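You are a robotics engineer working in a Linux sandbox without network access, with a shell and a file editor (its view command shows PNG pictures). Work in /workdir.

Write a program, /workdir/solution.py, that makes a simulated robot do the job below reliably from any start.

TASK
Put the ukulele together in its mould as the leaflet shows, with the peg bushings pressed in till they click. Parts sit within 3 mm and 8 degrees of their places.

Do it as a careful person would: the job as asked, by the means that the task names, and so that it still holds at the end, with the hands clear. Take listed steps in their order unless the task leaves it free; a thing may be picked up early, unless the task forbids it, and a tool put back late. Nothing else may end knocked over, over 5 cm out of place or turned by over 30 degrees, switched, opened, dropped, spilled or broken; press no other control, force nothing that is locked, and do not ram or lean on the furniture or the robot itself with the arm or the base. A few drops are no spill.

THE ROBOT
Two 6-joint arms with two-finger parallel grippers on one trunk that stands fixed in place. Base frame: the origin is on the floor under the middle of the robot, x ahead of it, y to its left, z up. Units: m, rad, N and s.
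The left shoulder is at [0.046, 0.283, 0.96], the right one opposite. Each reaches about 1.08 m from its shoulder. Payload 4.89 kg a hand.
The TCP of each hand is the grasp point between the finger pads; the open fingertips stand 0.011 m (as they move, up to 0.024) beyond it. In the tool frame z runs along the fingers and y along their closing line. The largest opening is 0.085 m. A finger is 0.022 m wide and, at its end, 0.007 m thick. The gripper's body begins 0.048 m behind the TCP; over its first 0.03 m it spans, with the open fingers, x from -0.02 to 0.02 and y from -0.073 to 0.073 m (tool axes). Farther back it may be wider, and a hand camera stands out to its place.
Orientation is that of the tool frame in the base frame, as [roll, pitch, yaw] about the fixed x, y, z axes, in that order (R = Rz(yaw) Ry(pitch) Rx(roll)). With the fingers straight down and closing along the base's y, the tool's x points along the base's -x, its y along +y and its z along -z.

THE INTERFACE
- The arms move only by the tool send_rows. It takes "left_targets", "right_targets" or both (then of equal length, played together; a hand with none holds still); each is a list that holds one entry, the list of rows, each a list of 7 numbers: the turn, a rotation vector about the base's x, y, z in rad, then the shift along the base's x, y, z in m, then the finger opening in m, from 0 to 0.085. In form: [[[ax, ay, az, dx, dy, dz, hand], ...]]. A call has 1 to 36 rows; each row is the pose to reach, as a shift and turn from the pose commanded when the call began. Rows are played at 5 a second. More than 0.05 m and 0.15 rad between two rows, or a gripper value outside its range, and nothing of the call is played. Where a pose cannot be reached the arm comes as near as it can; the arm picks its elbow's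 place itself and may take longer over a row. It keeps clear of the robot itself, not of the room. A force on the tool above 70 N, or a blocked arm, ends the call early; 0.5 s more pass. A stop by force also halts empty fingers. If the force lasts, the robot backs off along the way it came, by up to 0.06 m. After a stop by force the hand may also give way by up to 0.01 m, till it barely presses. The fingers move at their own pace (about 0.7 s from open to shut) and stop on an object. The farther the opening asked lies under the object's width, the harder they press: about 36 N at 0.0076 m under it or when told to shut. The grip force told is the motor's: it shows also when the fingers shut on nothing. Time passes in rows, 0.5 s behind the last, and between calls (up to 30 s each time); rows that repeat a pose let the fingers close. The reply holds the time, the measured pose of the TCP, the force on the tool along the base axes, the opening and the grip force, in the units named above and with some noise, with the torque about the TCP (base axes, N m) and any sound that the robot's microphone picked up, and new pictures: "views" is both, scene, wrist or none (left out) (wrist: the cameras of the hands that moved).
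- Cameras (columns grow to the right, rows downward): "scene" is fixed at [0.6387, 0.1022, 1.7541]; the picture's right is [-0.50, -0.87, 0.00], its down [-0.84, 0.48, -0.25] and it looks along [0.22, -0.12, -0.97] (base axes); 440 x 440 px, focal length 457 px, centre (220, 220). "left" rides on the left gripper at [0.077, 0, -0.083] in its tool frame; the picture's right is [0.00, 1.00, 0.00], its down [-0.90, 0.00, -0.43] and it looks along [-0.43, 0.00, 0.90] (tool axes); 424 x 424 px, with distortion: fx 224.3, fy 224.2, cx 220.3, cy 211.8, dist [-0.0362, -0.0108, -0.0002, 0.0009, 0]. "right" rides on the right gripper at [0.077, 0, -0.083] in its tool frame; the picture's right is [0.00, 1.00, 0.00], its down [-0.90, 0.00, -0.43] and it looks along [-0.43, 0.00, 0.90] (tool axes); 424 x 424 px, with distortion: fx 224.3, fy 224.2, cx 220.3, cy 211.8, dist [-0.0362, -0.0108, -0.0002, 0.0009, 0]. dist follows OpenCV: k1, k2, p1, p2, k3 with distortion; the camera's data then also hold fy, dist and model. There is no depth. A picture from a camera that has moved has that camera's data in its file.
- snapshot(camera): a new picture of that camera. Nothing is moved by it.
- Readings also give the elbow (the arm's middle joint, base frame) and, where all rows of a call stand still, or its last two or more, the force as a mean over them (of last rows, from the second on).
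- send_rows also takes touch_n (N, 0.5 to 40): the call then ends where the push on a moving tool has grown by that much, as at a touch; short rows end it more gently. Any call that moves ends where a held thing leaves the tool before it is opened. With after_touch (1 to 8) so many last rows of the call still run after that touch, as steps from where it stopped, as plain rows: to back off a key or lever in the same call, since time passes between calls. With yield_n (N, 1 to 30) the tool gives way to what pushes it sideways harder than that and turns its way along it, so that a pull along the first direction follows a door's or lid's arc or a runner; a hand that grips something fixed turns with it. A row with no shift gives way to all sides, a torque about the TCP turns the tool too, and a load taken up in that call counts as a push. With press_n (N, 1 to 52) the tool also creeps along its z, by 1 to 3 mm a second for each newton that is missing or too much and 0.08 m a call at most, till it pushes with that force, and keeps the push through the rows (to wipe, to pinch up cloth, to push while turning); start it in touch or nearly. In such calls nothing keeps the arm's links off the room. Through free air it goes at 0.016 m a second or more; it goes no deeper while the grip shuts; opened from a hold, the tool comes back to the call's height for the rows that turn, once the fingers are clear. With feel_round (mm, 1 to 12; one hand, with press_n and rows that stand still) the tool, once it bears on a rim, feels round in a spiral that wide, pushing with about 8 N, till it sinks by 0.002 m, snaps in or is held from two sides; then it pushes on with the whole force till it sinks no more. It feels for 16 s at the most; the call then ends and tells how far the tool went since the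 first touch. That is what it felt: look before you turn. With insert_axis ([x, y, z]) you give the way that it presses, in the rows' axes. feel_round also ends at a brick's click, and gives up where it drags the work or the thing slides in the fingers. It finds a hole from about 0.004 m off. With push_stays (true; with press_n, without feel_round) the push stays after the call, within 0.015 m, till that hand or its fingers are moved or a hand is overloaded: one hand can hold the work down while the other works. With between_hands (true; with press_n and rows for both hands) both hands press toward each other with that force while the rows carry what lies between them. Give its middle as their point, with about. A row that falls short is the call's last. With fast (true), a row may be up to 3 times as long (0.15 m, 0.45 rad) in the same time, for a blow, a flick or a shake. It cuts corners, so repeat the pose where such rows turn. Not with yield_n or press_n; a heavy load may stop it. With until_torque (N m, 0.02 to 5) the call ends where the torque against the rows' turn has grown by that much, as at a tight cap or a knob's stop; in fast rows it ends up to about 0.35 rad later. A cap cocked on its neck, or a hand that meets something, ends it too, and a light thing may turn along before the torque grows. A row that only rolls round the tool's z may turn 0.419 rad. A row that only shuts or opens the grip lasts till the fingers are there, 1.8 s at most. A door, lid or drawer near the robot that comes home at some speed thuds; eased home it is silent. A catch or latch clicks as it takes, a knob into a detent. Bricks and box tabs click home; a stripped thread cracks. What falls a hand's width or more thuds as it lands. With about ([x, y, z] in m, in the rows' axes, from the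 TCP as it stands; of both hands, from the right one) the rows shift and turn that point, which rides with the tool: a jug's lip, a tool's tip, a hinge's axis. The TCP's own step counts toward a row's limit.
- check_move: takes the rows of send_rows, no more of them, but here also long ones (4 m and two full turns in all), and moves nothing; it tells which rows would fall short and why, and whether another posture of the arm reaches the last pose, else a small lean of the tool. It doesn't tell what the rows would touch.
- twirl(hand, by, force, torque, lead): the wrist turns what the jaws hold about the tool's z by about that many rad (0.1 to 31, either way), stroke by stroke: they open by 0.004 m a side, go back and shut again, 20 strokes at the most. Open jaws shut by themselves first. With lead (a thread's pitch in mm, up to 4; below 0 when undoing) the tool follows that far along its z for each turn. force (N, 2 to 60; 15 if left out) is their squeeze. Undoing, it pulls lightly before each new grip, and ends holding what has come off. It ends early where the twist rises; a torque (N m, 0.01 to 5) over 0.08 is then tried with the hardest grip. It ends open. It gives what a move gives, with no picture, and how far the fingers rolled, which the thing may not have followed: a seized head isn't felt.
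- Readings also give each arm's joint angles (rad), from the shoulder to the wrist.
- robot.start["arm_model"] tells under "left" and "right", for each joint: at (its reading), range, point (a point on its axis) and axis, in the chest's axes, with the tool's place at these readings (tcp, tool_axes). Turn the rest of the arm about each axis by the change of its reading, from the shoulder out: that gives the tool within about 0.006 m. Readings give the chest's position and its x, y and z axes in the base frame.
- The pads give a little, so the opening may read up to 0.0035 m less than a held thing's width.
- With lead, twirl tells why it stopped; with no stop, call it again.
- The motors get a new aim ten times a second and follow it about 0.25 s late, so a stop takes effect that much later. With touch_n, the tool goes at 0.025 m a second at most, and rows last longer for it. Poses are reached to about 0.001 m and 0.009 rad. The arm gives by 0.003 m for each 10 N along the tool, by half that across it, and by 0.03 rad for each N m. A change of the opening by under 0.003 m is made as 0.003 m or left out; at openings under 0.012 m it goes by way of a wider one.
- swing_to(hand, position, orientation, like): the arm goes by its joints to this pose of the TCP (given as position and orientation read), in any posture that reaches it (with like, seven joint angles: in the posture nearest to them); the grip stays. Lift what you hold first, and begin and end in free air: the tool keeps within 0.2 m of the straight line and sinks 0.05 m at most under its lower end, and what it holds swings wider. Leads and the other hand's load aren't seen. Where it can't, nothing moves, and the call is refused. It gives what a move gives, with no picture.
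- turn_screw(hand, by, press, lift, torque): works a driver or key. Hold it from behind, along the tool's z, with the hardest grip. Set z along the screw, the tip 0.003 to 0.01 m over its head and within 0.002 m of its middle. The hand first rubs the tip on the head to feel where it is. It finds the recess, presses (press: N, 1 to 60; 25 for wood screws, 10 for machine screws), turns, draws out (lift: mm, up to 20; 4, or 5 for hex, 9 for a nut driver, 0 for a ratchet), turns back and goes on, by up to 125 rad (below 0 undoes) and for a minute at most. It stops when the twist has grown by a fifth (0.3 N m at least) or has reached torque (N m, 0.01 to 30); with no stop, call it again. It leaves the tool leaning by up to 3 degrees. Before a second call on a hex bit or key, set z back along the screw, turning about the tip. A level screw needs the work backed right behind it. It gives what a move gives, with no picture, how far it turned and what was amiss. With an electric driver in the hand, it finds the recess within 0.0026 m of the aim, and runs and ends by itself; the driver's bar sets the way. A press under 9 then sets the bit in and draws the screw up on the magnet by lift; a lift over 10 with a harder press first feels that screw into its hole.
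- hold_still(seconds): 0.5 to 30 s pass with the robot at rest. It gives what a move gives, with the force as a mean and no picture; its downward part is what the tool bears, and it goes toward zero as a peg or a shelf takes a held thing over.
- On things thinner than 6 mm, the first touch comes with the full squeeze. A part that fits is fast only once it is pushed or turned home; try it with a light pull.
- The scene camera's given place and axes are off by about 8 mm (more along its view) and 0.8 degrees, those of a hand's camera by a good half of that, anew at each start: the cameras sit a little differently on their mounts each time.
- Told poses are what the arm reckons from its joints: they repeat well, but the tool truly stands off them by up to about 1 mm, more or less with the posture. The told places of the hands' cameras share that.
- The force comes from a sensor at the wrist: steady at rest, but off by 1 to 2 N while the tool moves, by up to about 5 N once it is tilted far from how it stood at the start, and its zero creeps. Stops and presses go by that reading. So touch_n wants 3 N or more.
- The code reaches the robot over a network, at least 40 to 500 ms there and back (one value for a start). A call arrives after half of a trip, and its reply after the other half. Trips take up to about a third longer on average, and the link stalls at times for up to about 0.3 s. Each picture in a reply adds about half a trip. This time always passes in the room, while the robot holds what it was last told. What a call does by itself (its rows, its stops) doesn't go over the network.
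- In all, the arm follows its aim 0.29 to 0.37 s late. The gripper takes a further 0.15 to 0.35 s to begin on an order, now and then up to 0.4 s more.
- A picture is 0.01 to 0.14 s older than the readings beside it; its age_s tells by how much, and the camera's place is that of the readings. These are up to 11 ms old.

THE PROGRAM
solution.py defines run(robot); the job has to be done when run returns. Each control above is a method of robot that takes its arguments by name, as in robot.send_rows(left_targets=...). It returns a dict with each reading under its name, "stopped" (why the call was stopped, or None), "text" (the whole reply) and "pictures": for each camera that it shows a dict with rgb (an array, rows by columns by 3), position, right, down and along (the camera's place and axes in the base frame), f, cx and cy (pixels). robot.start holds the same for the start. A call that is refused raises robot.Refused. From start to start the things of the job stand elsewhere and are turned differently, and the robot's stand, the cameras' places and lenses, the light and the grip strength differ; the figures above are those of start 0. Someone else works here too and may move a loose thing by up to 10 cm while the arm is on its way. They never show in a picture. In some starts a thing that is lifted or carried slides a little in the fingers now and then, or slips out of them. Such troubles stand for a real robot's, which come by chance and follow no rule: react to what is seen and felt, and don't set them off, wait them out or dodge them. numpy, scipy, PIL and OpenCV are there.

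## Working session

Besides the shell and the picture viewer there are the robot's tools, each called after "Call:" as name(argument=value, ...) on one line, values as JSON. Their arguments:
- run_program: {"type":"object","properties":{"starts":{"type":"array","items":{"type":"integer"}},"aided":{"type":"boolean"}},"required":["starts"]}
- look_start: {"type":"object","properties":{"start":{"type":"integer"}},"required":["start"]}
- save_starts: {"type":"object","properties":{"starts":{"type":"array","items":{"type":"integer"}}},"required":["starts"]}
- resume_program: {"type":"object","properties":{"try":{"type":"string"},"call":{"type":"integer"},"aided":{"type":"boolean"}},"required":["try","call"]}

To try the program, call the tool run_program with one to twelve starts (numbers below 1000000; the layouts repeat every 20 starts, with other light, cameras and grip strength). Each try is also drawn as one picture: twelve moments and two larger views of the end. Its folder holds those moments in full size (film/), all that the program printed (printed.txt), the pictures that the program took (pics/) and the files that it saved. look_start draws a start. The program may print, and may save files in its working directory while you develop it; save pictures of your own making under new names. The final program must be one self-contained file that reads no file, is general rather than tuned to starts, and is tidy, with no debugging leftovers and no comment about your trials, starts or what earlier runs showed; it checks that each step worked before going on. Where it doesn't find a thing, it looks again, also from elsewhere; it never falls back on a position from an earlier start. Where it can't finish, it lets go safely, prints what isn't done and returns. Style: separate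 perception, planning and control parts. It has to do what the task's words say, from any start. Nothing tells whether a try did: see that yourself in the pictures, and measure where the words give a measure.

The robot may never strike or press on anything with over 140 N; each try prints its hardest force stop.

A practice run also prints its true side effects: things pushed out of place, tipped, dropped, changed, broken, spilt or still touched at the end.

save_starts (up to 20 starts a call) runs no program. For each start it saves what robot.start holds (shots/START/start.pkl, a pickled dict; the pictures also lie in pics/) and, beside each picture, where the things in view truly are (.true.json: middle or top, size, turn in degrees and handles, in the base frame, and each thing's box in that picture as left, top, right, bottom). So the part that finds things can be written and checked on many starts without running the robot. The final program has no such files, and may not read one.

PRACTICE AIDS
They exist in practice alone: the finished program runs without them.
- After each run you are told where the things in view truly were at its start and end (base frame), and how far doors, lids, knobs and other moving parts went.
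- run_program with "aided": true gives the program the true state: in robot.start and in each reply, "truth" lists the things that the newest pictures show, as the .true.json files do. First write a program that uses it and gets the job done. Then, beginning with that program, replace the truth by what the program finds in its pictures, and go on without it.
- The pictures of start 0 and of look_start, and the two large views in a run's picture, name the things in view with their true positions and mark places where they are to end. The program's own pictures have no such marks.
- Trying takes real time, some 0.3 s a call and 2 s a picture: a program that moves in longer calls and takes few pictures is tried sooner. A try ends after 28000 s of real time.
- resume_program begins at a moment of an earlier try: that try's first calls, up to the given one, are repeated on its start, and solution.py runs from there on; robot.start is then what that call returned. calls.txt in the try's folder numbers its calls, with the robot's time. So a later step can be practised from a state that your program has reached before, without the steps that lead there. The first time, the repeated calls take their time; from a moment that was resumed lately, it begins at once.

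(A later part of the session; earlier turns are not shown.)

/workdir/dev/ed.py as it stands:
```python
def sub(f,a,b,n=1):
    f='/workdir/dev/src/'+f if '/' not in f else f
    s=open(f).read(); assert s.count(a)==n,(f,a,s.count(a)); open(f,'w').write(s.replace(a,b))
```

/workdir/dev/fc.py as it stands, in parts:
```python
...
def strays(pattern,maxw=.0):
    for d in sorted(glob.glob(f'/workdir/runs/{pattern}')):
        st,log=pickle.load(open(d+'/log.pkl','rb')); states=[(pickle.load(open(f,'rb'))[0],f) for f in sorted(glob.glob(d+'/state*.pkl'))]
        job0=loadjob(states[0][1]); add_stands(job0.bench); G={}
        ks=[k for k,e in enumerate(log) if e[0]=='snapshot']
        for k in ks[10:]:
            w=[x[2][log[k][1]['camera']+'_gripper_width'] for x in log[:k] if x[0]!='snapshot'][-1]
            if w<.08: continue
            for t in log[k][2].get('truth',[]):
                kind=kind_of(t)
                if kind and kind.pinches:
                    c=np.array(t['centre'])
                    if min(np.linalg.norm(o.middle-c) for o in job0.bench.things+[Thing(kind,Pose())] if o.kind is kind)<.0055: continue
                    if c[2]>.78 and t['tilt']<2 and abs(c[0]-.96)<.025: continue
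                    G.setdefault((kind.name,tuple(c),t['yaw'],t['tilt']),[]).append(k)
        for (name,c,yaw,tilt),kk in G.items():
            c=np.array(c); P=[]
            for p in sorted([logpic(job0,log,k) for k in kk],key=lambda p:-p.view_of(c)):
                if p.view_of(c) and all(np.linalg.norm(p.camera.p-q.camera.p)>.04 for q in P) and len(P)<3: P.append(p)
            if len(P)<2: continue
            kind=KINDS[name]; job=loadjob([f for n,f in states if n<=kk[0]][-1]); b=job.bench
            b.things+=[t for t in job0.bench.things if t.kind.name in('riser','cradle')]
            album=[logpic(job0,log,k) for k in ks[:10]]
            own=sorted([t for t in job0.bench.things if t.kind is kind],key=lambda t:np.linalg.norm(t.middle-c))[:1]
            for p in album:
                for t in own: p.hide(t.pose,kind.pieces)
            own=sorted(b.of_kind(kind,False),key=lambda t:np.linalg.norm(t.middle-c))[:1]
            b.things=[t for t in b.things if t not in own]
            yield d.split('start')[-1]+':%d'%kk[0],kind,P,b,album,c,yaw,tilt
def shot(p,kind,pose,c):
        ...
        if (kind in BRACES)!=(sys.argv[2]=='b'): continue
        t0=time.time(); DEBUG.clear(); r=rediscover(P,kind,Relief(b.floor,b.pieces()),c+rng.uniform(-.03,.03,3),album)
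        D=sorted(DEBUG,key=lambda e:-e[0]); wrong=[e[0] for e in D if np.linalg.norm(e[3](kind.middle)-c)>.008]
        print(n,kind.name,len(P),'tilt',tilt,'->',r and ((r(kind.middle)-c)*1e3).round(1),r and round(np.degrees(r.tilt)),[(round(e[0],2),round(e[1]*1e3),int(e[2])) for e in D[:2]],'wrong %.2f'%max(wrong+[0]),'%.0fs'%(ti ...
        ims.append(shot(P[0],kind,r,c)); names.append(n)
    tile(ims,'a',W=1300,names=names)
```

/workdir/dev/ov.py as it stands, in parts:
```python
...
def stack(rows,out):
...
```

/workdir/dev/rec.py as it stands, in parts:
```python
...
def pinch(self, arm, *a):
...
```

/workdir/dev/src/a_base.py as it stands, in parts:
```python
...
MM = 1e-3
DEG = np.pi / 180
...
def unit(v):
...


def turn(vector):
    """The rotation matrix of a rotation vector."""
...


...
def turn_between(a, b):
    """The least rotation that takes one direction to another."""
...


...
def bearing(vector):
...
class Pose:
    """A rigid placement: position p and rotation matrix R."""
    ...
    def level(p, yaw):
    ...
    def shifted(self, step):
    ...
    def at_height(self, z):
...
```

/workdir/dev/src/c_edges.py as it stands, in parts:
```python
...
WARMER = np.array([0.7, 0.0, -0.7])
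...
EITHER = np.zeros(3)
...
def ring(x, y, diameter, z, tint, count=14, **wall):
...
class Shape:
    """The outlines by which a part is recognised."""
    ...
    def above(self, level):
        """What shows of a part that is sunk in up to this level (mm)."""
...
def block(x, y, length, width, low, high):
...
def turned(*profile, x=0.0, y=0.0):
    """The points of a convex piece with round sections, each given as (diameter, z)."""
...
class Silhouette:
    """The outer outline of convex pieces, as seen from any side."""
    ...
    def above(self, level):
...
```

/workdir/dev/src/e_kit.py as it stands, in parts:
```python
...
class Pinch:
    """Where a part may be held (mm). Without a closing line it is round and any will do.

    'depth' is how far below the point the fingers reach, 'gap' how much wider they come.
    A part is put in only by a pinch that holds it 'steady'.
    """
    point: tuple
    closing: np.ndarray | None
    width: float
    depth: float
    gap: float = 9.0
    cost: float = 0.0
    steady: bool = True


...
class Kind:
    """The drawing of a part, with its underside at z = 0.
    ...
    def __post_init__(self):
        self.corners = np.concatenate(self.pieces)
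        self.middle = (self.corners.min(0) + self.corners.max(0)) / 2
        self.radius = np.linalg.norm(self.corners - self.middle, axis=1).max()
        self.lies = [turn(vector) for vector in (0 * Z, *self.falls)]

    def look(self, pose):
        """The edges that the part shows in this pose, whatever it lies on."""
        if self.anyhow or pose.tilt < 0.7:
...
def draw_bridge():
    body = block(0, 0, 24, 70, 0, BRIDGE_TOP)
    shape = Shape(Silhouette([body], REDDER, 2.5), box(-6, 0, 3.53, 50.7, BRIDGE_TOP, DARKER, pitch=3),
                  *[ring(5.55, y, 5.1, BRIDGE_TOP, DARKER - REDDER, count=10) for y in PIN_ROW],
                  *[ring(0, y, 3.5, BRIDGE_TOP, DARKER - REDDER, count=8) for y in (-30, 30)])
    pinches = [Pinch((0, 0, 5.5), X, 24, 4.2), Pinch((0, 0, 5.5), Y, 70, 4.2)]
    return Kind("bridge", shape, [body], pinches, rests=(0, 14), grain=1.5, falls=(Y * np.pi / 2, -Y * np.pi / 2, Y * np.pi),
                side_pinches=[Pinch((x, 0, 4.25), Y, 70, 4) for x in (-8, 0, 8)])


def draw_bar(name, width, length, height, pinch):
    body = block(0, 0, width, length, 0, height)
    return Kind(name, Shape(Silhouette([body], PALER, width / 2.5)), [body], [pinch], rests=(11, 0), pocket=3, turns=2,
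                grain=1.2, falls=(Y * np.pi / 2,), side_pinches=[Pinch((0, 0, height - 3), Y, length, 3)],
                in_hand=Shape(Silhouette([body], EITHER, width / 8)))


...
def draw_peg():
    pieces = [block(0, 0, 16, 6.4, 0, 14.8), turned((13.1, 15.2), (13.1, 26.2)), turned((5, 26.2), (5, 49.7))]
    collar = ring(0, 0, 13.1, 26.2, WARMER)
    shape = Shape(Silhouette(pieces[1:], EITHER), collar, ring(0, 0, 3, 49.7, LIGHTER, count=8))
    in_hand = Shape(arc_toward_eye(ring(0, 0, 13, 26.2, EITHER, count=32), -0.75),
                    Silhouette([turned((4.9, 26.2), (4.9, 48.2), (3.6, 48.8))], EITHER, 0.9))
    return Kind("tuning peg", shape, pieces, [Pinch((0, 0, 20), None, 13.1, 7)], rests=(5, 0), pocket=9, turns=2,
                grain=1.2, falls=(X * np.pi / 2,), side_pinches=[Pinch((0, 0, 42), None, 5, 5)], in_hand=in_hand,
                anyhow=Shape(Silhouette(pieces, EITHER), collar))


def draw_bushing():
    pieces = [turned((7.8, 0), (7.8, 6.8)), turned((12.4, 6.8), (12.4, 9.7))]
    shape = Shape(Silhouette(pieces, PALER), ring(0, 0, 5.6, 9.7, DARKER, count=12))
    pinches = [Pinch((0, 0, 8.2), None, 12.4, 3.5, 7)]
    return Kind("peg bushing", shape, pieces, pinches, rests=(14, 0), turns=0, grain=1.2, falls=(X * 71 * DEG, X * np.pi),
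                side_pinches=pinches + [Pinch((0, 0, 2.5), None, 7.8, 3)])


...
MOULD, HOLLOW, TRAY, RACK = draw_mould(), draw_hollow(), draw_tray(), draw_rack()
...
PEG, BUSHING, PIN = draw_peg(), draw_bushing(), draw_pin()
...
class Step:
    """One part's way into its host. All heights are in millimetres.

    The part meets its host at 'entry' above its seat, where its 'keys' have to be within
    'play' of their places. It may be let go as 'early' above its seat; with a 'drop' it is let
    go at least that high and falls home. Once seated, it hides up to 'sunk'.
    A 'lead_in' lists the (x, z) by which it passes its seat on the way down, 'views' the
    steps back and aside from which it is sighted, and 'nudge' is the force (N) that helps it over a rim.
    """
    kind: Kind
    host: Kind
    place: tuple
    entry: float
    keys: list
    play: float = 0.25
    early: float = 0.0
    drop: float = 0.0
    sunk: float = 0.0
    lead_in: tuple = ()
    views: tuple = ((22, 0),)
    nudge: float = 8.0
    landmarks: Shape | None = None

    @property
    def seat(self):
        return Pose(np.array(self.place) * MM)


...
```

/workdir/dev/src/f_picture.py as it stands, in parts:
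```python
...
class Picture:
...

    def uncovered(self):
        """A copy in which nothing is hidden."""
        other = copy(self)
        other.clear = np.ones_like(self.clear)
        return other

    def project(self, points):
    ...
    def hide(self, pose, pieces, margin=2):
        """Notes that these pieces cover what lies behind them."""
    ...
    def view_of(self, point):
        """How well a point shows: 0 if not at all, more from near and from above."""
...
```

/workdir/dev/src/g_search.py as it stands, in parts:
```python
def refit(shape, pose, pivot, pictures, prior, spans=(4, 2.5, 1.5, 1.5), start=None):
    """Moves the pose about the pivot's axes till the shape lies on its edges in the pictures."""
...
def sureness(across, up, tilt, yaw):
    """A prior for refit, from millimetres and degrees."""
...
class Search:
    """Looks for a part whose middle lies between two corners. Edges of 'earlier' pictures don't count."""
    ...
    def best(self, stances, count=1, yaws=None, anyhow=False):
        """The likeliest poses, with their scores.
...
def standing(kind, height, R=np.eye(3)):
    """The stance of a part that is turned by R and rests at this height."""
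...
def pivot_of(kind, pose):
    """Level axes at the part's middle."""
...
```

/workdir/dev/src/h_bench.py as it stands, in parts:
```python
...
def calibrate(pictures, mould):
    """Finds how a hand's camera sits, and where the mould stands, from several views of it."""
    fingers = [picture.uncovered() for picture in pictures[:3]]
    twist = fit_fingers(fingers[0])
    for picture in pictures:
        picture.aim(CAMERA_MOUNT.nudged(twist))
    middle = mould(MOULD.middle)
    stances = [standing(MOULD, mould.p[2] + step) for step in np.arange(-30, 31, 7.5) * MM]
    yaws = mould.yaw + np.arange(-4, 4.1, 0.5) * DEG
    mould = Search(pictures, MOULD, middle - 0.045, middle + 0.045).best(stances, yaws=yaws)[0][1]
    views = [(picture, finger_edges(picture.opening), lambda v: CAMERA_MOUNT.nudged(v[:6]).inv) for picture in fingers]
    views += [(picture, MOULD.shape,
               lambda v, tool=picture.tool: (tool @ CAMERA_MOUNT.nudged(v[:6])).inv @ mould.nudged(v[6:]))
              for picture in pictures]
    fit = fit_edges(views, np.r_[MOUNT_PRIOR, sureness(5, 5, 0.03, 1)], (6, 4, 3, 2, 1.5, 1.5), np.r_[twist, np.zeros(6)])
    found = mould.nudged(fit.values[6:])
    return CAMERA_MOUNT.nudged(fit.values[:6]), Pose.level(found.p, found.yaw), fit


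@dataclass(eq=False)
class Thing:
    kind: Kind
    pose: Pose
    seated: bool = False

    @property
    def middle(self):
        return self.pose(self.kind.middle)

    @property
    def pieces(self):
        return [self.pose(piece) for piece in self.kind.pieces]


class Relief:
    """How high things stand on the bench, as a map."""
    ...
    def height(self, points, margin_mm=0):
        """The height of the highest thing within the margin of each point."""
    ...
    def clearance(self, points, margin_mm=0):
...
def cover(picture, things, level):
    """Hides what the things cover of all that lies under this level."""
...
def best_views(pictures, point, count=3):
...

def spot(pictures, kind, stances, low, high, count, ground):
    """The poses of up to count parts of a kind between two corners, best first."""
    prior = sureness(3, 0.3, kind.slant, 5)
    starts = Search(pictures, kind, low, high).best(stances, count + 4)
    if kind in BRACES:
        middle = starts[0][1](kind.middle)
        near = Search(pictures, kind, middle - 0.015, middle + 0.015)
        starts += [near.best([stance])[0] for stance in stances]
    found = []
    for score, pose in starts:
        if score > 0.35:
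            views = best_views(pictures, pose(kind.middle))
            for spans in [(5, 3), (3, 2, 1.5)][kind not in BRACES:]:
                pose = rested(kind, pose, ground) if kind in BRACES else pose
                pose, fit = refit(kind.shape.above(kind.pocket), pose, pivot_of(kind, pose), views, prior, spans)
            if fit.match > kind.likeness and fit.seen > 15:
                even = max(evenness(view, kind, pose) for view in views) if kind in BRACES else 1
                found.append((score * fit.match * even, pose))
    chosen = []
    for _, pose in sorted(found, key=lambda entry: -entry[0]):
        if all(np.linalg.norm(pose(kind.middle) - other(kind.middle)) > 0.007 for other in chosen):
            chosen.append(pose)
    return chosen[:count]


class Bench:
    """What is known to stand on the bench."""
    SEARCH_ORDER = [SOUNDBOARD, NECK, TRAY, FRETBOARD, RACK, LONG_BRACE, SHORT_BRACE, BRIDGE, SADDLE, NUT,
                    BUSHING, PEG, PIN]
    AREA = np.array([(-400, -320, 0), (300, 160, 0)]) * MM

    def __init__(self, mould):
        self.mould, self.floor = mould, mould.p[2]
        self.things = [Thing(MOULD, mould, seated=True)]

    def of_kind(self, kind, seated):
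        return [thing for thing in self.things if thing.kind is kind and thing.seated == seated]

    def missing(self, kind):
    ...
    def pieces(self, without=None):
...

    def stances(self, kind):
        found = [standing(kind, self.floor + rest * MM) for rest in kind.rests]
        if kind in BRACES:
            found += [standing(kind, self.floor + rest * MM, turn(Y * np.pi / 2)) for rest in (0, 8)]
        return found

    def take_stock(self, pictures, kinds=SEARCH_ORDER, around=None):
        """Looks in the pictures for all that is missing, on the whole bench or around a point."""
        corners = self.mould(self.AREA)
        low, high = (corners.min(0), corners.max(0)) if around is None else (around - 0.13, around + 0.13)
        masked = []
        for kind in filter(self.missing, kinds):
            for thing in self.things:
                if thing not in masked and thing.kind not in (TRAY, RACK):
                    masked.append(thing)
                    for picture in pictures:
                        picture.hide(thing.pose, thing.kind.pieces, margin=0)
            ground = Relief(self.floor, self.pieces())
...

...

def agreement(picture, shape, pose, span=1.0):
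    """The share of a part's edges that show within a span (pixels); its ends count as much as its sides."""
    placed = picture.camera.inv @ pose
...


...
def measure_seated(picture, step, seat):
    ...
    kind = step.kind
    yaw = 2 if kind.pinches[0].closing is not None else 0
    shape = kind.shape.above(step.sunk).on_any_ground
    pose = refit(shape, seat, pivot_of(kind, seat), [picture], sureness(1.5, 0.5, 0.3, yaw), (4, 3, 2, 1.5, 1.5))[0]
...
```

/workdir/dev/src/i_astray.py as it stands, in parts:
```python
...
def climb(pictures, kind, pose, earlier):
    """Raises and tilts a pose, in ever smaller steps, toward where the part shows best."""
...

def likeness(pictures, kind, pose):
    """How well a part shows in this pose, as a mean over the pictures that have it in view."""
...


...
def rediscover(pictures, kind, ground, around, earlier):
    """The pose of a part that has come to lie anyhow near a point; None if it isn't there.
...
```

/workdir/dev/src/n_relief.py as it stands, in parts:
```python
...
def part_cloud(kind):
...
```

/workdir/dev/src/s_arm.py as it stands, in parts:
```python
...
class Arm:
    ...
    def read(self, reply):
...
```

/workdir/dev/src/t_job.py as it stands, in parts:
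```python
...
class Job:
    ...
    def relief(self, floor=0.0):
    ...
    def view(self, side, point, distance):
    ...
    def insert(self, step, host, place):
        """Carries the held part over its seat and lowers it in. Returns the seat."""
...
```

```bash
cd /workdir/dev
python - <<'E'
from ed import sub
sub('e_kit.py','''side_pinches=[Pinch((x, 0, 4.25), Y, 70, 4) for x in (-8, 0, 8)])''','''side_pinches=[Pinch((x, 0, 4.25), Y, 70, steady=False) for x in (-8, 0, 8)])''')
sub('e_kit.py','''side_pinches=[Pinch((0, 0, height - 3), Y, length, 3)],''','''side_pinches=[Pinch((0, 0, height - 3), Y, length, steady=False)],''')
sub('e_kit.py','''    depth: float
    gap''','''    depth: float = 0.0
    gap''')
sub('e_kit.py','''side_pinches=[Pinch((0, 0, 42), None, 5, 5)], in_hand=in_hand,
                anyhow=Shape(Silhouette(pieces, EITHER), collar))''','''side_pinches=[Pinch((0, 0, 42), None, 5)], in_hand=in_hand,
                anyhow=Shape(Silhouette(gleam, EITHER)))''')
sub('e_kit.py','''    collar = ring(0, 0, 13.1, 26.2, WARMER)
    shape = Shape(Silhouette(pieces[1:], EITHER), collar, ring''','''    gleam = [block(0, 0, 14.3, 5.5, 0, 13.8), turned((11.4, 14.4), (11.4, 25.7)), turned((2.8, 25.7), (2.8, 50))]
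    shape = Shape(Silhouette(pieces[1:], EITHER), ring(0, 0, 13.1, 26.2, WARMER), ring''')
sub('e_kit.py','''    pinches = [Pinch((0, 0, 8.2), None, 12.4, 3.5, 7)]
    return Kind("peg bushing", shape, pieces, pinches, rests=(14, 0), turns=0, grain=1.2, falls=(X * 71 * DEG, X * np.pi),
                side_pinches=pinches + [Pinch((0, 0, 2.5), None, 7.8, 3)])''','''    return Kind("peg bushing", shape, pieces, [Pinch((0, 0, 8.2), None, 12.4, 3.5, 7)], rests=(14, 0), turns=0, grain=1.2,
                falls=(X * 71 * DEG, X * np.pi / 2, X * np.pi),
                side_pinches=[Pinch((0, 0, 8.2), None, 12.4, steady=False), Pinch((0, 0, 2.5), None, 7.8, steady=False)])''')
sub('e_kit.py','''        self.lies = [turn(vector) for vector in (0 * Z, *self.falls)]
''','''        self.lies = [turn(vector) for vector in (0 * Z, *self.falls)]
        self.is_round = any(pinch.closing is None for pinch in self.pinches)
        self.is_long = self.radius > 0.05
''')
sub('e_kit.py','''It may be let go as 'early' above its seat; with a 'drop' it is let
    go at least that high and falls home. Once seated''','''It may be let go as 'early' above its seat; with a 'drop' it is let
    go at least that high, and falls home. Once seated''')
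sub('h_bench.py','''class Thing:
    kind: Kind
    pose: Pose
    seated: bool = False
''','''class Thing:
    """Something on the bench. A part is 'astray' if it doesn't stand as the kit is laid out."""
    kind: Kind
    pose: Pose
    seated: bool = False
    astray: bool = False

    @property
    def shape(self):
        return self.kind.look(self.pose) if self.astray else self.kind.shape.above(self.kind.pocket)
''')
sub('h_bench.py','''        self.things = [Thing(MOULD, mould, seated=True)]
''','''        self.things = [Thing(MOULD, mould, seated=True)]
        self.homes, self.album = {}, []
''')
sub('h_bench.py','''    """What is known to stand on the bench."""''','''    """What is known to stand on the bench.

    'homes' are the poses of the big parts on their stands, and the 'album' shows the bench as it was found.
    """''')
sub('h_bench.py','''    def stances(self, kind):''','''    def relief(self, without=None):
        return Relief(self.floor, self.pieces(without))

    def stances(self, kind):''')
s=open('src/h_bench.py').read()
a=s.index('    def take_stock'); b=s.index('def agreement')
s=s[:a]+'''    def take_stock(self, pictures):
        """Looks in the pictures for all that is missing."""
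        self.album = [picture.twin() for picture in pictures]
        corners = self.mould(self.AREA)
        for picture in pictures:
            picture.hide(self.mould, MOULD.pieces, margin=0)
        for kind in filter(self.missing, self.SEARCH_ORDER):
            for pose in spot(pictures, kind, self, corners.min(0), corners.max(0), self.missing(kind)):
                self.add(Thing(kind, pose))
                for picture in pictures * (kind not in (TRAY, RACK)):
                    picture.hide(pose, kind.pieces, margin=0)

    def add(self, thing):
        """Notes a part, and the stand under it. A peg hides its button, but its pocket holds that along the tray."""
        kind = thing.kind
        for tray in self.of_kind(TRAY, False):
            if kind is PEG and not thing.astray and thing.pose.p[2] > self.floor + 2 * MM:
                thing.pose = Pose.level(thing.pose.p, tray.pose.yaw)
        if kind.stand and kind not in self.homes and not thing.astray:
            self.homes[kind] = thing.pose
            self.things.append(Thing(kind.stand, Pose.level(thing.middle, self.mould.yaw).at_height(self.floor)))
        self.things.insert(0, thing)

    def blot(self, thing):
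        """Takes a part out of the album, since it is not the bench's own."""
        for picture in self.album:
            picture.hide(thing.pose, thing.kind.pieces)


def relocate(thing, pictures, bench):
    """The pose of a loose thing that should still lie where it was; None if it doesn't."""
    kind = thing.kind
    for picture in pictures:
        cover(picture, [other for other in bench.things if other is not thing], thing.pose(kind.corners)[:, 2].max())
    yaw = 0 if kind.is_round and abs(thing.pose.R[2, 2]) > 0.9 else 2
    pose, fit = refit(thing.shape, thing.pose, pivot_of(kind, thing.pose), pictures,
                      sureness(2, 0.45, kind.slant, yaw), (6, 4, 2.5, 1.5, 1.5)[2 * thing.astray:])
    return pose if fit.match > 0.5 - 0.1 * thing.astray and fit.seen > 10 else None


'''+s[b:]
open('src/h_bench.py','w').write(s)
sub('h_bench.py','''def spot(pictures, kind, stances, low, high, count, ground):
    """The poses of up to count parts of a kind between two corners, best first."""
    prior = sureness(3, 0.3, kind.slant, 5)
    starts = Search(pictures, kind, low, high).best(stances, count + 4)''','''def spot(pictures, kind, bench, low, high, count, earlier=()):
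    """The poses of up to count parts that stand as they are laid out, between two corners, best first."""
    prior, stances, ground = sureness(3, 0.3, kind.slant, 5), bench.stances(kind), bench.relief()
    starts = Search(pictures, kind, low, high, earlier).best(stances, count + 4)''')
sub('h_bench.py','''yaw = 2 if kind.pinches[0].closing is not None else 0
    shape''','''yaw = 0 if kind.is_round else 2
    shape''')
sub('f_picture.py','''    def uncovered(self):
        """A copy in which nothing is hidden."""
        other = copy(self)
        other.clear = np.ones_like(self.clear)
        return other
''','''    def twin(self, uncovered=False):
        """A copy in which other things can be hidden."""
        other = copy(self)
        other.clear = self.clear | uncovered
        return other
''')
sub('h_bench.py','picture.uncovered()','picture.twin(uncovered=True)')
E
cat tk.py | head -60; cat t5.py; grep -n "uncovered" *.py src/*.py | head
```

```text
# dev toolkit
import sys,os,pickle,glob
for f in sorted(glob.glob('/workdir/dev/src/*.py')): exec(compile(open(f).read(),f,'exec'))
from PIL import Image,ImageDraw
np.set_printoptions(suppress=True,linewidth=200,precision=2)
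def told(pic):
    u,_,v=np.linalg.svd(np.array([pic['right'],pic['down'],pic['along']]).T); return Pose(pic['position'],u@v)
def overlay(pic,items,scale=4,pad=15,size=None,gamma=.8):
    """items: (shape, placed in camera frame)"""
    A=[]
    for shape,placed in items:
        e=shape(placed.inv.p); e=e.only(pic.shows(pic.pixels(placed(e.point))))
        if len(e.point)==0: continue
        at,n=pic.normals(e,placed); off,w=pic.find_edges(at,n,e.tint,1.5); A.append((at,(abs(off)<.8)&(w>.2)))
    at=np.concatenate([a for a,_ in A]) if A else np.array([[0,0],[423,423.]]); ok=np.concatenate([a for _,a in A]) if A else np.zeros(2,bool)
    lo=np.maximum(at.min(0)-pad,0).astype(int); hi=np.minimum(at.max(0)+pad,pic.rgb.shape[0]).astype(int)
    if size: scale=size/(hi-lo).max()
    im=Image.fromarray((255*(pic.rgb/255)**gamma).astype(np.uint8)).crop((*lo,*hi)); im=im.resize((int(im.width*scale),int(im.height*scale)),Image.BICUBIC); d=ImageDraw.Draw(im)
    for p,o in zip((at-lo+.5)*scale,ok): d.ellipse([p[0]-1,p[1]-1,p[0]+1,p[1]+1],fill=(0,255,255) if o else (255,0,255))
    return im
def tile(ims,out,W=1320,names=None):
    x=y=h=0; pos=[]
    for i in ims:
        if x+i.width>W and x>0: x=0;y+=h;h=0
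        pos.append((x,y)); x+=i.width; h=max(h,i.height)
    M=Image.new('RGB',(W,y+h))
    for k,(i,p) in enumerate(zip(ims,pos)):
        M.paste(i,p)
        if names: ImageDraw.Draw(M).text((p[0]+2,p[1]+2),str(names[k]),fill=(255,255,0))
    M.save(f'/workdir/v/{out}.png')
def survey():
    G=pickle.load(open('/workdir/dev/g2.pkl','rb')); P={}
    for s,fn in {'0':'004_start0','21':'010_start21','0b':'005_start0'}.items():
        for e in pickle.load(open(f'/workdir/runs/{fn}/log.pkl','rb')):
            m=CAMERA_MOUNT.nudged(G['mounts'][s.rstrip('b'),e['hand']]); t=told(e['pic'])@CAMERA_MOUNT.inv; n=(s,e['name'])
            if n in G['cams']: t=Pose(*G['cams'][n])@m.inv
            P[s+e['name']]=Picture(e['pic'],t@m,t,e['w'])
    return P,{k:Pose(*v) for k,v in G['poses'].items()}
def zoom(p,point,mm=30,size=330,gamma=.7,marks=()):
    c=p.project(np.array(point,float)); r=mm*MM*p.focal[0]/p.camera.inv(np.array(point,float))[2]; s=size/(2*r)
    M=np.array([[s,0,size/2-s*c[0]],[0,s,size/2-s*c[1]]]); o=cv2.warpAffine(p.rgb,M,(size,size),flags=cv2.INTER_CUBIC)
    im=Image.fromarray((255*(np.clip(o,0,255)/255)**gamma).astype(np.uint8)); d=ImageDraw.Draw(im)
    for shape,pose in marks:
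        e=shape(pose.inv(p.camera.p))
        if len(e.point):
            for u in p.project(pose(e.point))@M[:,:2].T+M[:,2]: d.ellipse([u[0]-.8,u[1]-.8,u[0]+.8,u[1]+.8],fill='cyan')
    return im
def orthoview(p,pose,z,u0,u1,v0,v1,res=.1,step=5,gamma=.6,plane='xy'):
    U,V=np.meshgrid(np.arange(u0,u1,res),np.arange(v0,v1,res)); P=pose(np.stack([U,V,0*U+z] if plane=='xy' else [U,0*U+z,-V] if plane=='xz' else [0*U+z,U,-V],-1)*MM)
    o=cv2.remap(p.rgb,p.project(P).astype(np.float32),None,cv2.INTER_CUBIC)
    im=Image.fromarray((255*(np.clip(o,0,255)/255)**gamma).astype(np.uint8)); d=ImageDraw.Draw(im)
    for u in range(-300,300,step):
        d.text(((u-u0)/res-8,14),str(u),fill='yellow'); d.text((0,(u-v0)/res-5),str(u),fill='yellow')
        for v in range(-100,100,step):
            x,y=(u-u0)/res,(v-v0)/res; d.line([x-2,y,x+2,y],fill='cyan'); d.line([x,y-2,x,y+2],fill='cyan')
    return im
def dimfit(make,D,inst,sig={},psig=(1,1,.1,1,1,1),spans=(3,2,1.5,1.5),hide=True):
    """inst: [(pose,[pictures])]; fits dims and poses by nearest model point"""
    keys=list(D); n=len(keys); v=np.zeros(n+6*len(inst)); s=np.r_[[sig.get(k,2.) for k in keys],np.tile(psig,len(inst))]
    dd=lambda v:{k:D[k]+v[i] for i,k in enumerate(keys)}; po=lambda v,i:inst[i][0].nudged(v[n+6*i:n+6*i+6]*MM)
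from tk import *
exec(open('rec.py').read())
def loadjob(fn):
    n,o=pickle.load(open(fn,'rb')); return unpack(o,None)
if __name__=='__main__':
  for fn in sys.argv[1:]:
    job=loadjob(fn); models={s:a.model for s,a in job.arms.items()}
    for k,step in list(enumerate(leaflet()))[2:]:
        host, thing = job.bench.of_kind(step.host, True)[0], job.bench.of_kind(step.kind, False)[0]
        t=time.time(); plan=Planner(job.bench, thing, step, host.pose).direct(models)
        if plan is None: print(k,step.kind.name,None); thing.pose=host.pose@step.seat; thing.seated=True; continue
        side,grip,seat=plan; T=seat@grip.tool
        print(k,step.kind.name,side,'lean %.0f az %.0f'%(np.degrees(np.arccos(-T.R[2,2])),np.degrees(bearing(T.R[:,2]))),'spin %.2f'%models[side].posture(T)[5],'pinch',np.round(grip.pinch.point,1),'low %.1f'%(1e3*(T(hand_cloud(round(grip.pinch.width))[0])[:,2].min()-seat.p[2])),'%.1fs'%(time.time()-t))
        thing.pose=seat; thing.seated=True
t3.py:15:            q=q[0].uncovered(); ims.append(overlay(q,[(kind.shape.above(kind.pocket),q.camera.inv@p)],size=330,pad=6))
z5.py:17:            if p.uncovered().shows(p.project(pt[None]))[0]: ims.append(zoom(p,pt,8,marks=[(Shape(ring(u,0,3,NECK_TOP,LIGHTER),ring(u,0,3,NECK_TOP+4,LIGHTER)),po)]))
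z5.py:24:            if p.uncovered().shows(p.project(pt[None]))[0]: ims.append(zoom(p,pt,8))
z5.py:28:            if p.uncovered().shows(p.project(pt[None]))[0]: ims.append(zoom(p,pt,8))
z7.py:12:        if p.uncovered().shows(p.project(pt[None]))[0] and np.linalg.norm(p.camera.p-pt)<.2: ims.append(zoom(p,pt,36,size=330))
src/f_picture.py:44:    def twin(self, uncovered=False):
src/f_picture.py:47:        other.clear = self.clear | uncovered
src/h_bench.py:18:    fingers = [picture.twin(uncovered=True) for picture in pictures[:3]]
src/t_job.py:335:        around = picture.uncovered()
```

```bash
cd /workdir/dev; python - <<'E'
from ed import sub
sub('h_bench.py','self.things.insert(0, thing)','self.things.append(thing)')
sub('e_kit.py','falls=(X * 71 * DEG, X * np.pi / 2, X * np.pi),','falls=(X * 71 * DEG, X * np.pi / 2, unit(X + Y) * np.pi),')
sub('e_kit.py','[Pinch((0, 0, 20), None, 13.1, 7)], rests=(5, 0),','[Pinch((0, 0, 20), None, 13.1, 7)], rests=(5,),')
s=open('src/i_astray.py').read()
a=s.index('def likeness')
s=s[:a]+'''def likeness(pictures, thing):
    """How well a thing shows, as a mean over the pictures that have it in view."""
    shape = thing.shape if thing.astray else thing.shape.on_any_ground
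    shares = [agreement(picture, shape, thing.pose) for picture in pictures if picture.view_of(thing.middle)]
    return sum(shares) / max(len(shares), 1.5)


def is_borne(kind, pose, ground, slack, sunk=0.0):
    """Whether a part in this pose neither floats over the ground nor sticks in it."""
    points = pose(part_cloud(kind))
    return (ground.clearance(points, 3) < slack
            and np.percentile(points[:, 2] - ground.height(points), 20) > -slack - sunk)


def sightings(pictures, kind, bench, low, high, count):
    """Poses between two corners in which a part may lie, on any side and on any level, best first."""
    ground = bench.relief()
    top = ground.height(np.stack(np.meshgrid(*map(np.arange, low[:2], high[:2], (0.005, 0.005))), -1)).max()
    levels = np.arange(bench.floor, min(top + 0.006, bench.floor + 0.074), 0.0067)
    search = Search(pictures, kind, low, high, bench.album)
    found = [entry for R in kind.lies
             for entry in search.best([standing(kind, level, R) for level in levels], 2 * count, anyhow=True)]
    return [pose for _, pose in sorted(found, key=lambda entry: -entry[0])
            if is_borne(kind, pose, ground, 0.008 + kind.radius / 4)][:count]


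def rolled_level(kind, pose):
    """A round part's pose, rolled about its axis so that its x is level."""
    if kind.is_round and abs(pose.R[2, 2]) < 0.97:
        return pose @ Pose(R=turn(Z * (bearing(pose.R[2]) - np.pi / 2)))
    return pose


def laid_flat(kind, pose, ground):
    """The pose, squared to the nearest way in which the part can lie and set on the ground."""
    up = max((lie[2] for lie in kind.lies), key=lambda up: up @ pose.R[2])
    R = pose.R @ turn_between(up, pose.R[2])
    pose = Pose(pose(kind.middle) - R @ kind.middle, R)
    points = pose(part_cloud(kind))
    under = points[points[:, 2] < points[:, 2].min() + 2 * MM]
    return pose.shifted(Z * (np.percentile(ground.height(under), 80) - points[:, 2].min()))


def rediscover(pictures, kind, bench, around, seat, reach=0.1):
    """A part that has come to lie anyhow near a point, with how well it shows; None if it isn't there.

    What shows in the album already is taken for the bench's own. Only near its seat may it stick in something.
    """
    ground, low, high = bench.relief(), around - reach, around + reach
    for picture, other in product(pictures, bench.things):
        if other.kind is kind:
            picture.hide(other.pose, kind.pieces)
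    guesses = [(0.08, Thing(kind, pose)) for pose in spot(pictures, kind, bench, low, high, 2, bench.album)]
    for start in sightings(pictures, kind, bench, low, high, 5):
        views, before = (best_views(group, start(kind.middle)) for group in (pictures, bench.album))

        def fitted(pose, prior):
            pose = refit(kind.look(pose), pose, pivot_of(kind, pose), views, prior, (3, 2, 1.5, 1.5))[0]
            spins = np.arange(0, 180, 8) * DEG if kind is PEG and pose.tilt < 0.2 else [0]
            things = [Thing(kind, rolled_level(kind, pose @ Pose(R=turn(Z * spin))), astray=True) for spin in spins]
            return max(things, key=lambda thing: likeness(views, thing))

        free = fitted(climb(views, kind, start, before), sureness(2, 2, 4, 3))
        guesses += [(0, free), *((0.06, fitted(laid_flat(kind, pose, ground), sureness(3, 0.4, 0.2, 5)))
                                 for pose in (start, free.pose))]
    best, found = 0.55, None
    for bonus, thing in guesses:
        views, before = (best_views(group, thing.middle) for group in (pictures, bench.album))
        score = bonus + likeness(views, thing) - max(0.0, likeness(before, thing) - 0.3)
        sunk = 0.025 if np.linalg.norm(thing.middle - seat) < 0.018 else kind.pocket * MM * (not thing.astray)
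        DEBUG.append((score, is_borne(kind, thing.pose, ground, 3.5 * MM, sunk), bonus, thing.pose))
        if score > best and is_borne(kind, thing.pose, ground, 3.5 * MM, sunk):
            best, found = score, thing
    return found


DEBUG = []
'''
open('src/i_astray.py','w').write(s)
s=open('fc.py').read()
s=s.replace("yield d.split","b.album=album\n            yield d.split")
s=s.replace("r=rediscover(P,kind,Relief(b.floor,b.pieces()),c+rng.uniform(-.03,.03,3),album)","th=rediscover(P,kind,b,c+rng.uniform(-.03,.03,3),np.zeros(3)); r=th and th.pose")
s=s.replace("[(round(e[0],2),round(e[1]*1e3),int(e[2])) for e in D[:2]]","[(round(e[0],2),int(e[1]),e[2]) for e in D[:2]]").replace("if np.linalg.norm(e[3](kind.middle)-c)>.008]","if np.linalg.norm(e[3](kind.middle)-c)>.008 and e[1]]")
s=s.replace("'a',W=1300","'a'+sys.argv[2],W=1300")
open('fc.py','w').write(s)
E
(timeout 560 python fc.py '039_*' b > /tmp/fb.txt 2>&1 &) ; timeout 560 python fc.py '039_*' s 2>&1 | tail -40; sleep 5; cat /tmp/fb.txt
```

```text
120:305 tuning peg 3 tilt 90 -> [0.4 0.3 0.5] 90 [(0.96, 1, 0.06), (0.96, 1, 0.06)] wrong 0.60 12s
121:425 tuning peg 3 tilt 6 -> None None [(0.32, 1, 0.06), (0.26, 1, 0.06)] wrong 0.32 10s
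121:425 tuning peg 3 tilt 0 -> [-2.   0.3 -0.7] 0 [(0.69, 1, 0.06), (0.69, 1, 0.06)] wrong 0.00 9s
121:484 tuning peg 3 tilt 90 -> [ 0.1 -0.1  0.8] 90 [(0.95, 1, 0.06), (0.94, 1, 0.06)] wrong 0.52 15s
121:562 neck 3 tilt 3 -> [-0.2  1.1 -1.9] 3 [(0.94, 1, 0), (0.32, 1, 0.06)] wrong 0.32 14s
121:562 tuning peg 3 tilt 5 -> None None [(0.37, 1, 0), (0.32, 1, 0)] wrong 0.37 15s
127:398 fretboard 3 tilt 158 -> [0.6 0.3 2. ] 22 [(0.68, 1, 0), (0.47, 1, 0.06)] wrong 0.37 13s
127:540 bridge pin 3 tilt 127 -> [-15.5   1.    2.8] 86 [(0.69, 1, 0.06), (0.58, 1, 0)] wrong 0.69 10s
127:540 saddle 3 tilt 10 -> [-87.8 -78.8  -1.8] 0 [(0.61, 1, 0.06), (0.45, 1, 0.06)] wrong 0.61 8s
127:562 bridge pin 3 tilt 85 -> [ 1.  -1.2  2. ] 86 [(1.04, 1, 0.06), (1.04, 1, 0.06)] wrong 0.51 10s
131:240 soundboard 3 tilt 12 -> [ 0.5 -0.3 -2.9] 12 [(1.0, 1, 0), (1.0, 1, 0)] wrong 0.41 11s
132:263 soundboard 3 tilt 0 -> [-0.1  0.1 -3.3] 0 [(1.08, 1, 0.08), (1.0, 1, 0)] wrong 0.29 10s
133:437 tuning peg 3 tilt 64 -> None None [(0.46, 0, 0.06), (0.44, 1, 0.06)] wrong 0.44 15s
133:459 tuning peg 3 tilt 64 -> None None [(0.38, 0, 0), (0.36, 1, 0.06)] wrong 0.36 10s
133:487 tuning peg 3 tilt 65 -> None None [(0.55, 1, 0.06), (0.55, 1, 0.06)] wrong 0.55 10s
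133:509 tuning peg 3 tilt 65 -> [ -1.4 -97.7  24.4] 0 [(0.55, 1, 0.06), (0.55, 1, 0.06)] wrong 0.55 14s
134:369 peg bushing 2 tilt 70 -> [-3.5  0.8 -0.3] 180 [(0.76, 1, 0.06), (0.63, 1, 0.06)] wrong 0.63 6s
134:448 fretboard 2 tilt 11 -> [-0.7  0.6  0.5] 11 [(0.97, 1, 0), (0.97, 1, 0)] wrong 0.80 12s
134:461 fretboard 3 tilt 6 -> [ 8.1 21.   1.2] 12 [(0.67, 1, 0), (0.65, 1, 0.06)] wrong 0.67 12s
136:142 soundboard 3 tilt 3 -> [ 0.2 -0.3 -1.6] 3 [(0.93, 1, 0), (0.87, 1, 0.06)] wrong 0.30 11s
137:180 soundboard 2 tilt 0 -> [-0.7 -0.2 -2.9] 0 [(1.08, 1, 0.08), (1.0, 1, 0)] wrong 0.44 6s
137:289 neck 2 tilt 0 -> [-1.1  0.9 -0.7] 0 [(1.06, 1, 0.08), (1.04, 1, 0.06)] wrong 0.55 13s
138:201 soundboard 3 tilt 4 -> None None [(0.37, 0, 0), (0.35, 1, 0.06)] wrong 0.35 12s
139:509 tuning peg 3 tilt 90 -> [-1.  -1.3  1.9] 90 [(0.99, 1, 0.06), (0.99, 1, 0.06)] wrong 0.59 9s
120:33 short brace 2 tilt 7 -> [ 1.6  0.4 -7.8] 0 [(0.81, 1, 0.06), (0.77, 0, 0)] wrong 0.39 9s
120:48 short brace 2 tilt 0 -> [-0.7  1.4 -0.7] 0 [(1.03, 1, 0.08), (1.01, 1, 0.06)] wrong 0.47 12s
120:63 short brace 2 tilt 90 -> [ 0.2  1.5 -0.3] 90 [(0.99, 1, 0.08), (0.98, 1, 0.06)] wrong 0.74 9s
120:63 long brace 2 tilt 90 -> [ 0.5  0.9 -0.3] 90 [(1.0, 1, 0.08), (0.97, 1, 0.06)] wrong 0.73 10s
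120:75 short brace 2 tilt 90 -> [-0.2  1.3 -0.4] 90 [(0.98, 1, 0.08), (0.95, 1, 0.06)] wrong 0.77 10s
120:75 long brace 2 tilt 90 -> [-0.   0.8 -0.4] 90 [(1.01, 1, 0.08), (0.99, 1, 0.06)] wrong 0.44 14s
120:89 short brace 2 tilt 90 -> [ 0.1  1.  -0.2] 90 [(1.03, 1, 0.08), (1.01, 1, 0.06)] wrong 0.54 11s
120:89 long brace 2 tilt 90 -> [-0.   0.5 -0.2] 90 [(0.98, 1, 0.06), (0.98, 1, 0.06)] wrong 0.70 11s
120:103 short brace 2 tilt 90 -> [-0.2  1.2 -0.6] 90 [(1.0, 1, 0.08), (0.98, 1, 0.06)] wrong 0.84 9s
120:103 long brace 3 tilt 90 -> [-0.1  0.7 -0.7] 90 [(1.0, 1, 0.08), (0.99, 1, 0.06)] wrong 0.47 9s
120:118 short brace 2 tilt 90 -> [-0.5  0.9 -0.4] 90 [(1.03, 1, 0.08), (1.01, 1, 0.06)] wrong 0.51 11s
120:171 long brace 2 tilt 90 -> [-0.1  1.  -0.6] 90 [(1.03, 1, 0.08), (1.01, 1, 0.06)] wrong 0.53 9s
120:186 long brace 2 tilt 90 -> [0.2 0.8 0.1] 90 [(1.02, 1, 0.08), (1.0, 1, 0.06)] wrong 0.47 12s
121:47 short brace 2 tilt 90 -> [-0.7  1.  -0.5] 90 [(1.05, 1, 0.08), (1.01, 1, 0.06)] wrong 0.43 11s
121:61 short brace 2 tilt 90 -> [-0.8  0.2  0.1] 90 [(1.02, 1, 0.08), (1.0, 1, 0.06)] wrong 0.51 10s
121:74 short brace 2 tilt 90 -> [-0.7  0.6 -0.4] 90 [(1.02, 1, 0.08), (1.01, 1, 0.06)] wrong 0.52 9s
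121:88 short brace 2 tilt 90 -> [-0.5 -0.  -1. ] 90 [(1.04, 1, 0.08), (1.02, 1, 0.06)] wrong 0.49 10s
121:102 short brace 2 tilt 90 -> [-0.9  0.3 -0.4] 90 [(1.04, 1, 0.08), (1.02, 1, 0.06)] wrong 0.45 10s
121:116 short brace 2 tilt 90 -> [-1.  -0.1 -0.5] 90 [(1.05, 1, 0.08), (1.03, 1, 0.06)] wrong 0.33 8s
121:130 short brace 2 tilt 90 -> [-0.5  0.2 -0.5] 90 [(1.05, 1, 0.08), (1.04, 1, 0.06)] wrong 0.44 9s
121:142 short brace 2 tilt 90 -> [-0.6  1.  -0.6] 90 [(1.06, 1, 0.08), (1.04, 1, 0.06)] wrong 0.43 10s
121:156 short brace 2 tilt 90 -> [-0.2  0.8 -0.4] 90 [(1.07, 1, 0.08), (1.05, 1, 0.06)] wrong 0.54 9s
121:170 short brace 2 tilt 90 -> [-0.5  0.7 -0.3] 90 [(1.07, 1, 0.08), (1.05, 1, 0.06)] wrong 0.57 7s
121:184 short brace 2 tilt 90 -> [-0.7  0.2 -0.2] 90 [(1.08, 1, 0.08), (1.06, 1, 0.06)] wrong 0.49 9s
121:201 short brace 2 tilt 90 -> [-0.7  0.5 -0.2] 90 [(1.08, 1, 0.08), (1.06, 1, 0.06)] wrong 0.60 10s
121:249 short brace 3 tilt 180 -> None None [(0.32, 1, 0), (0.26, 1, 0.06)] wrong 0.32 11s
121:249 long brace 2 tilt 0 -> [-0.8 -0.  -1.2] 0 [(1.07, 1, 0.08), (1.05, 1, 0.06)] wrong 0.55 13s
121:263 long brace 2 tilt 89 -> [-0.5  0.3 -0.2] 90 [(1.04, 1, 0.08), (0.95, 1, 0)] wrong 0.39 12s
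```

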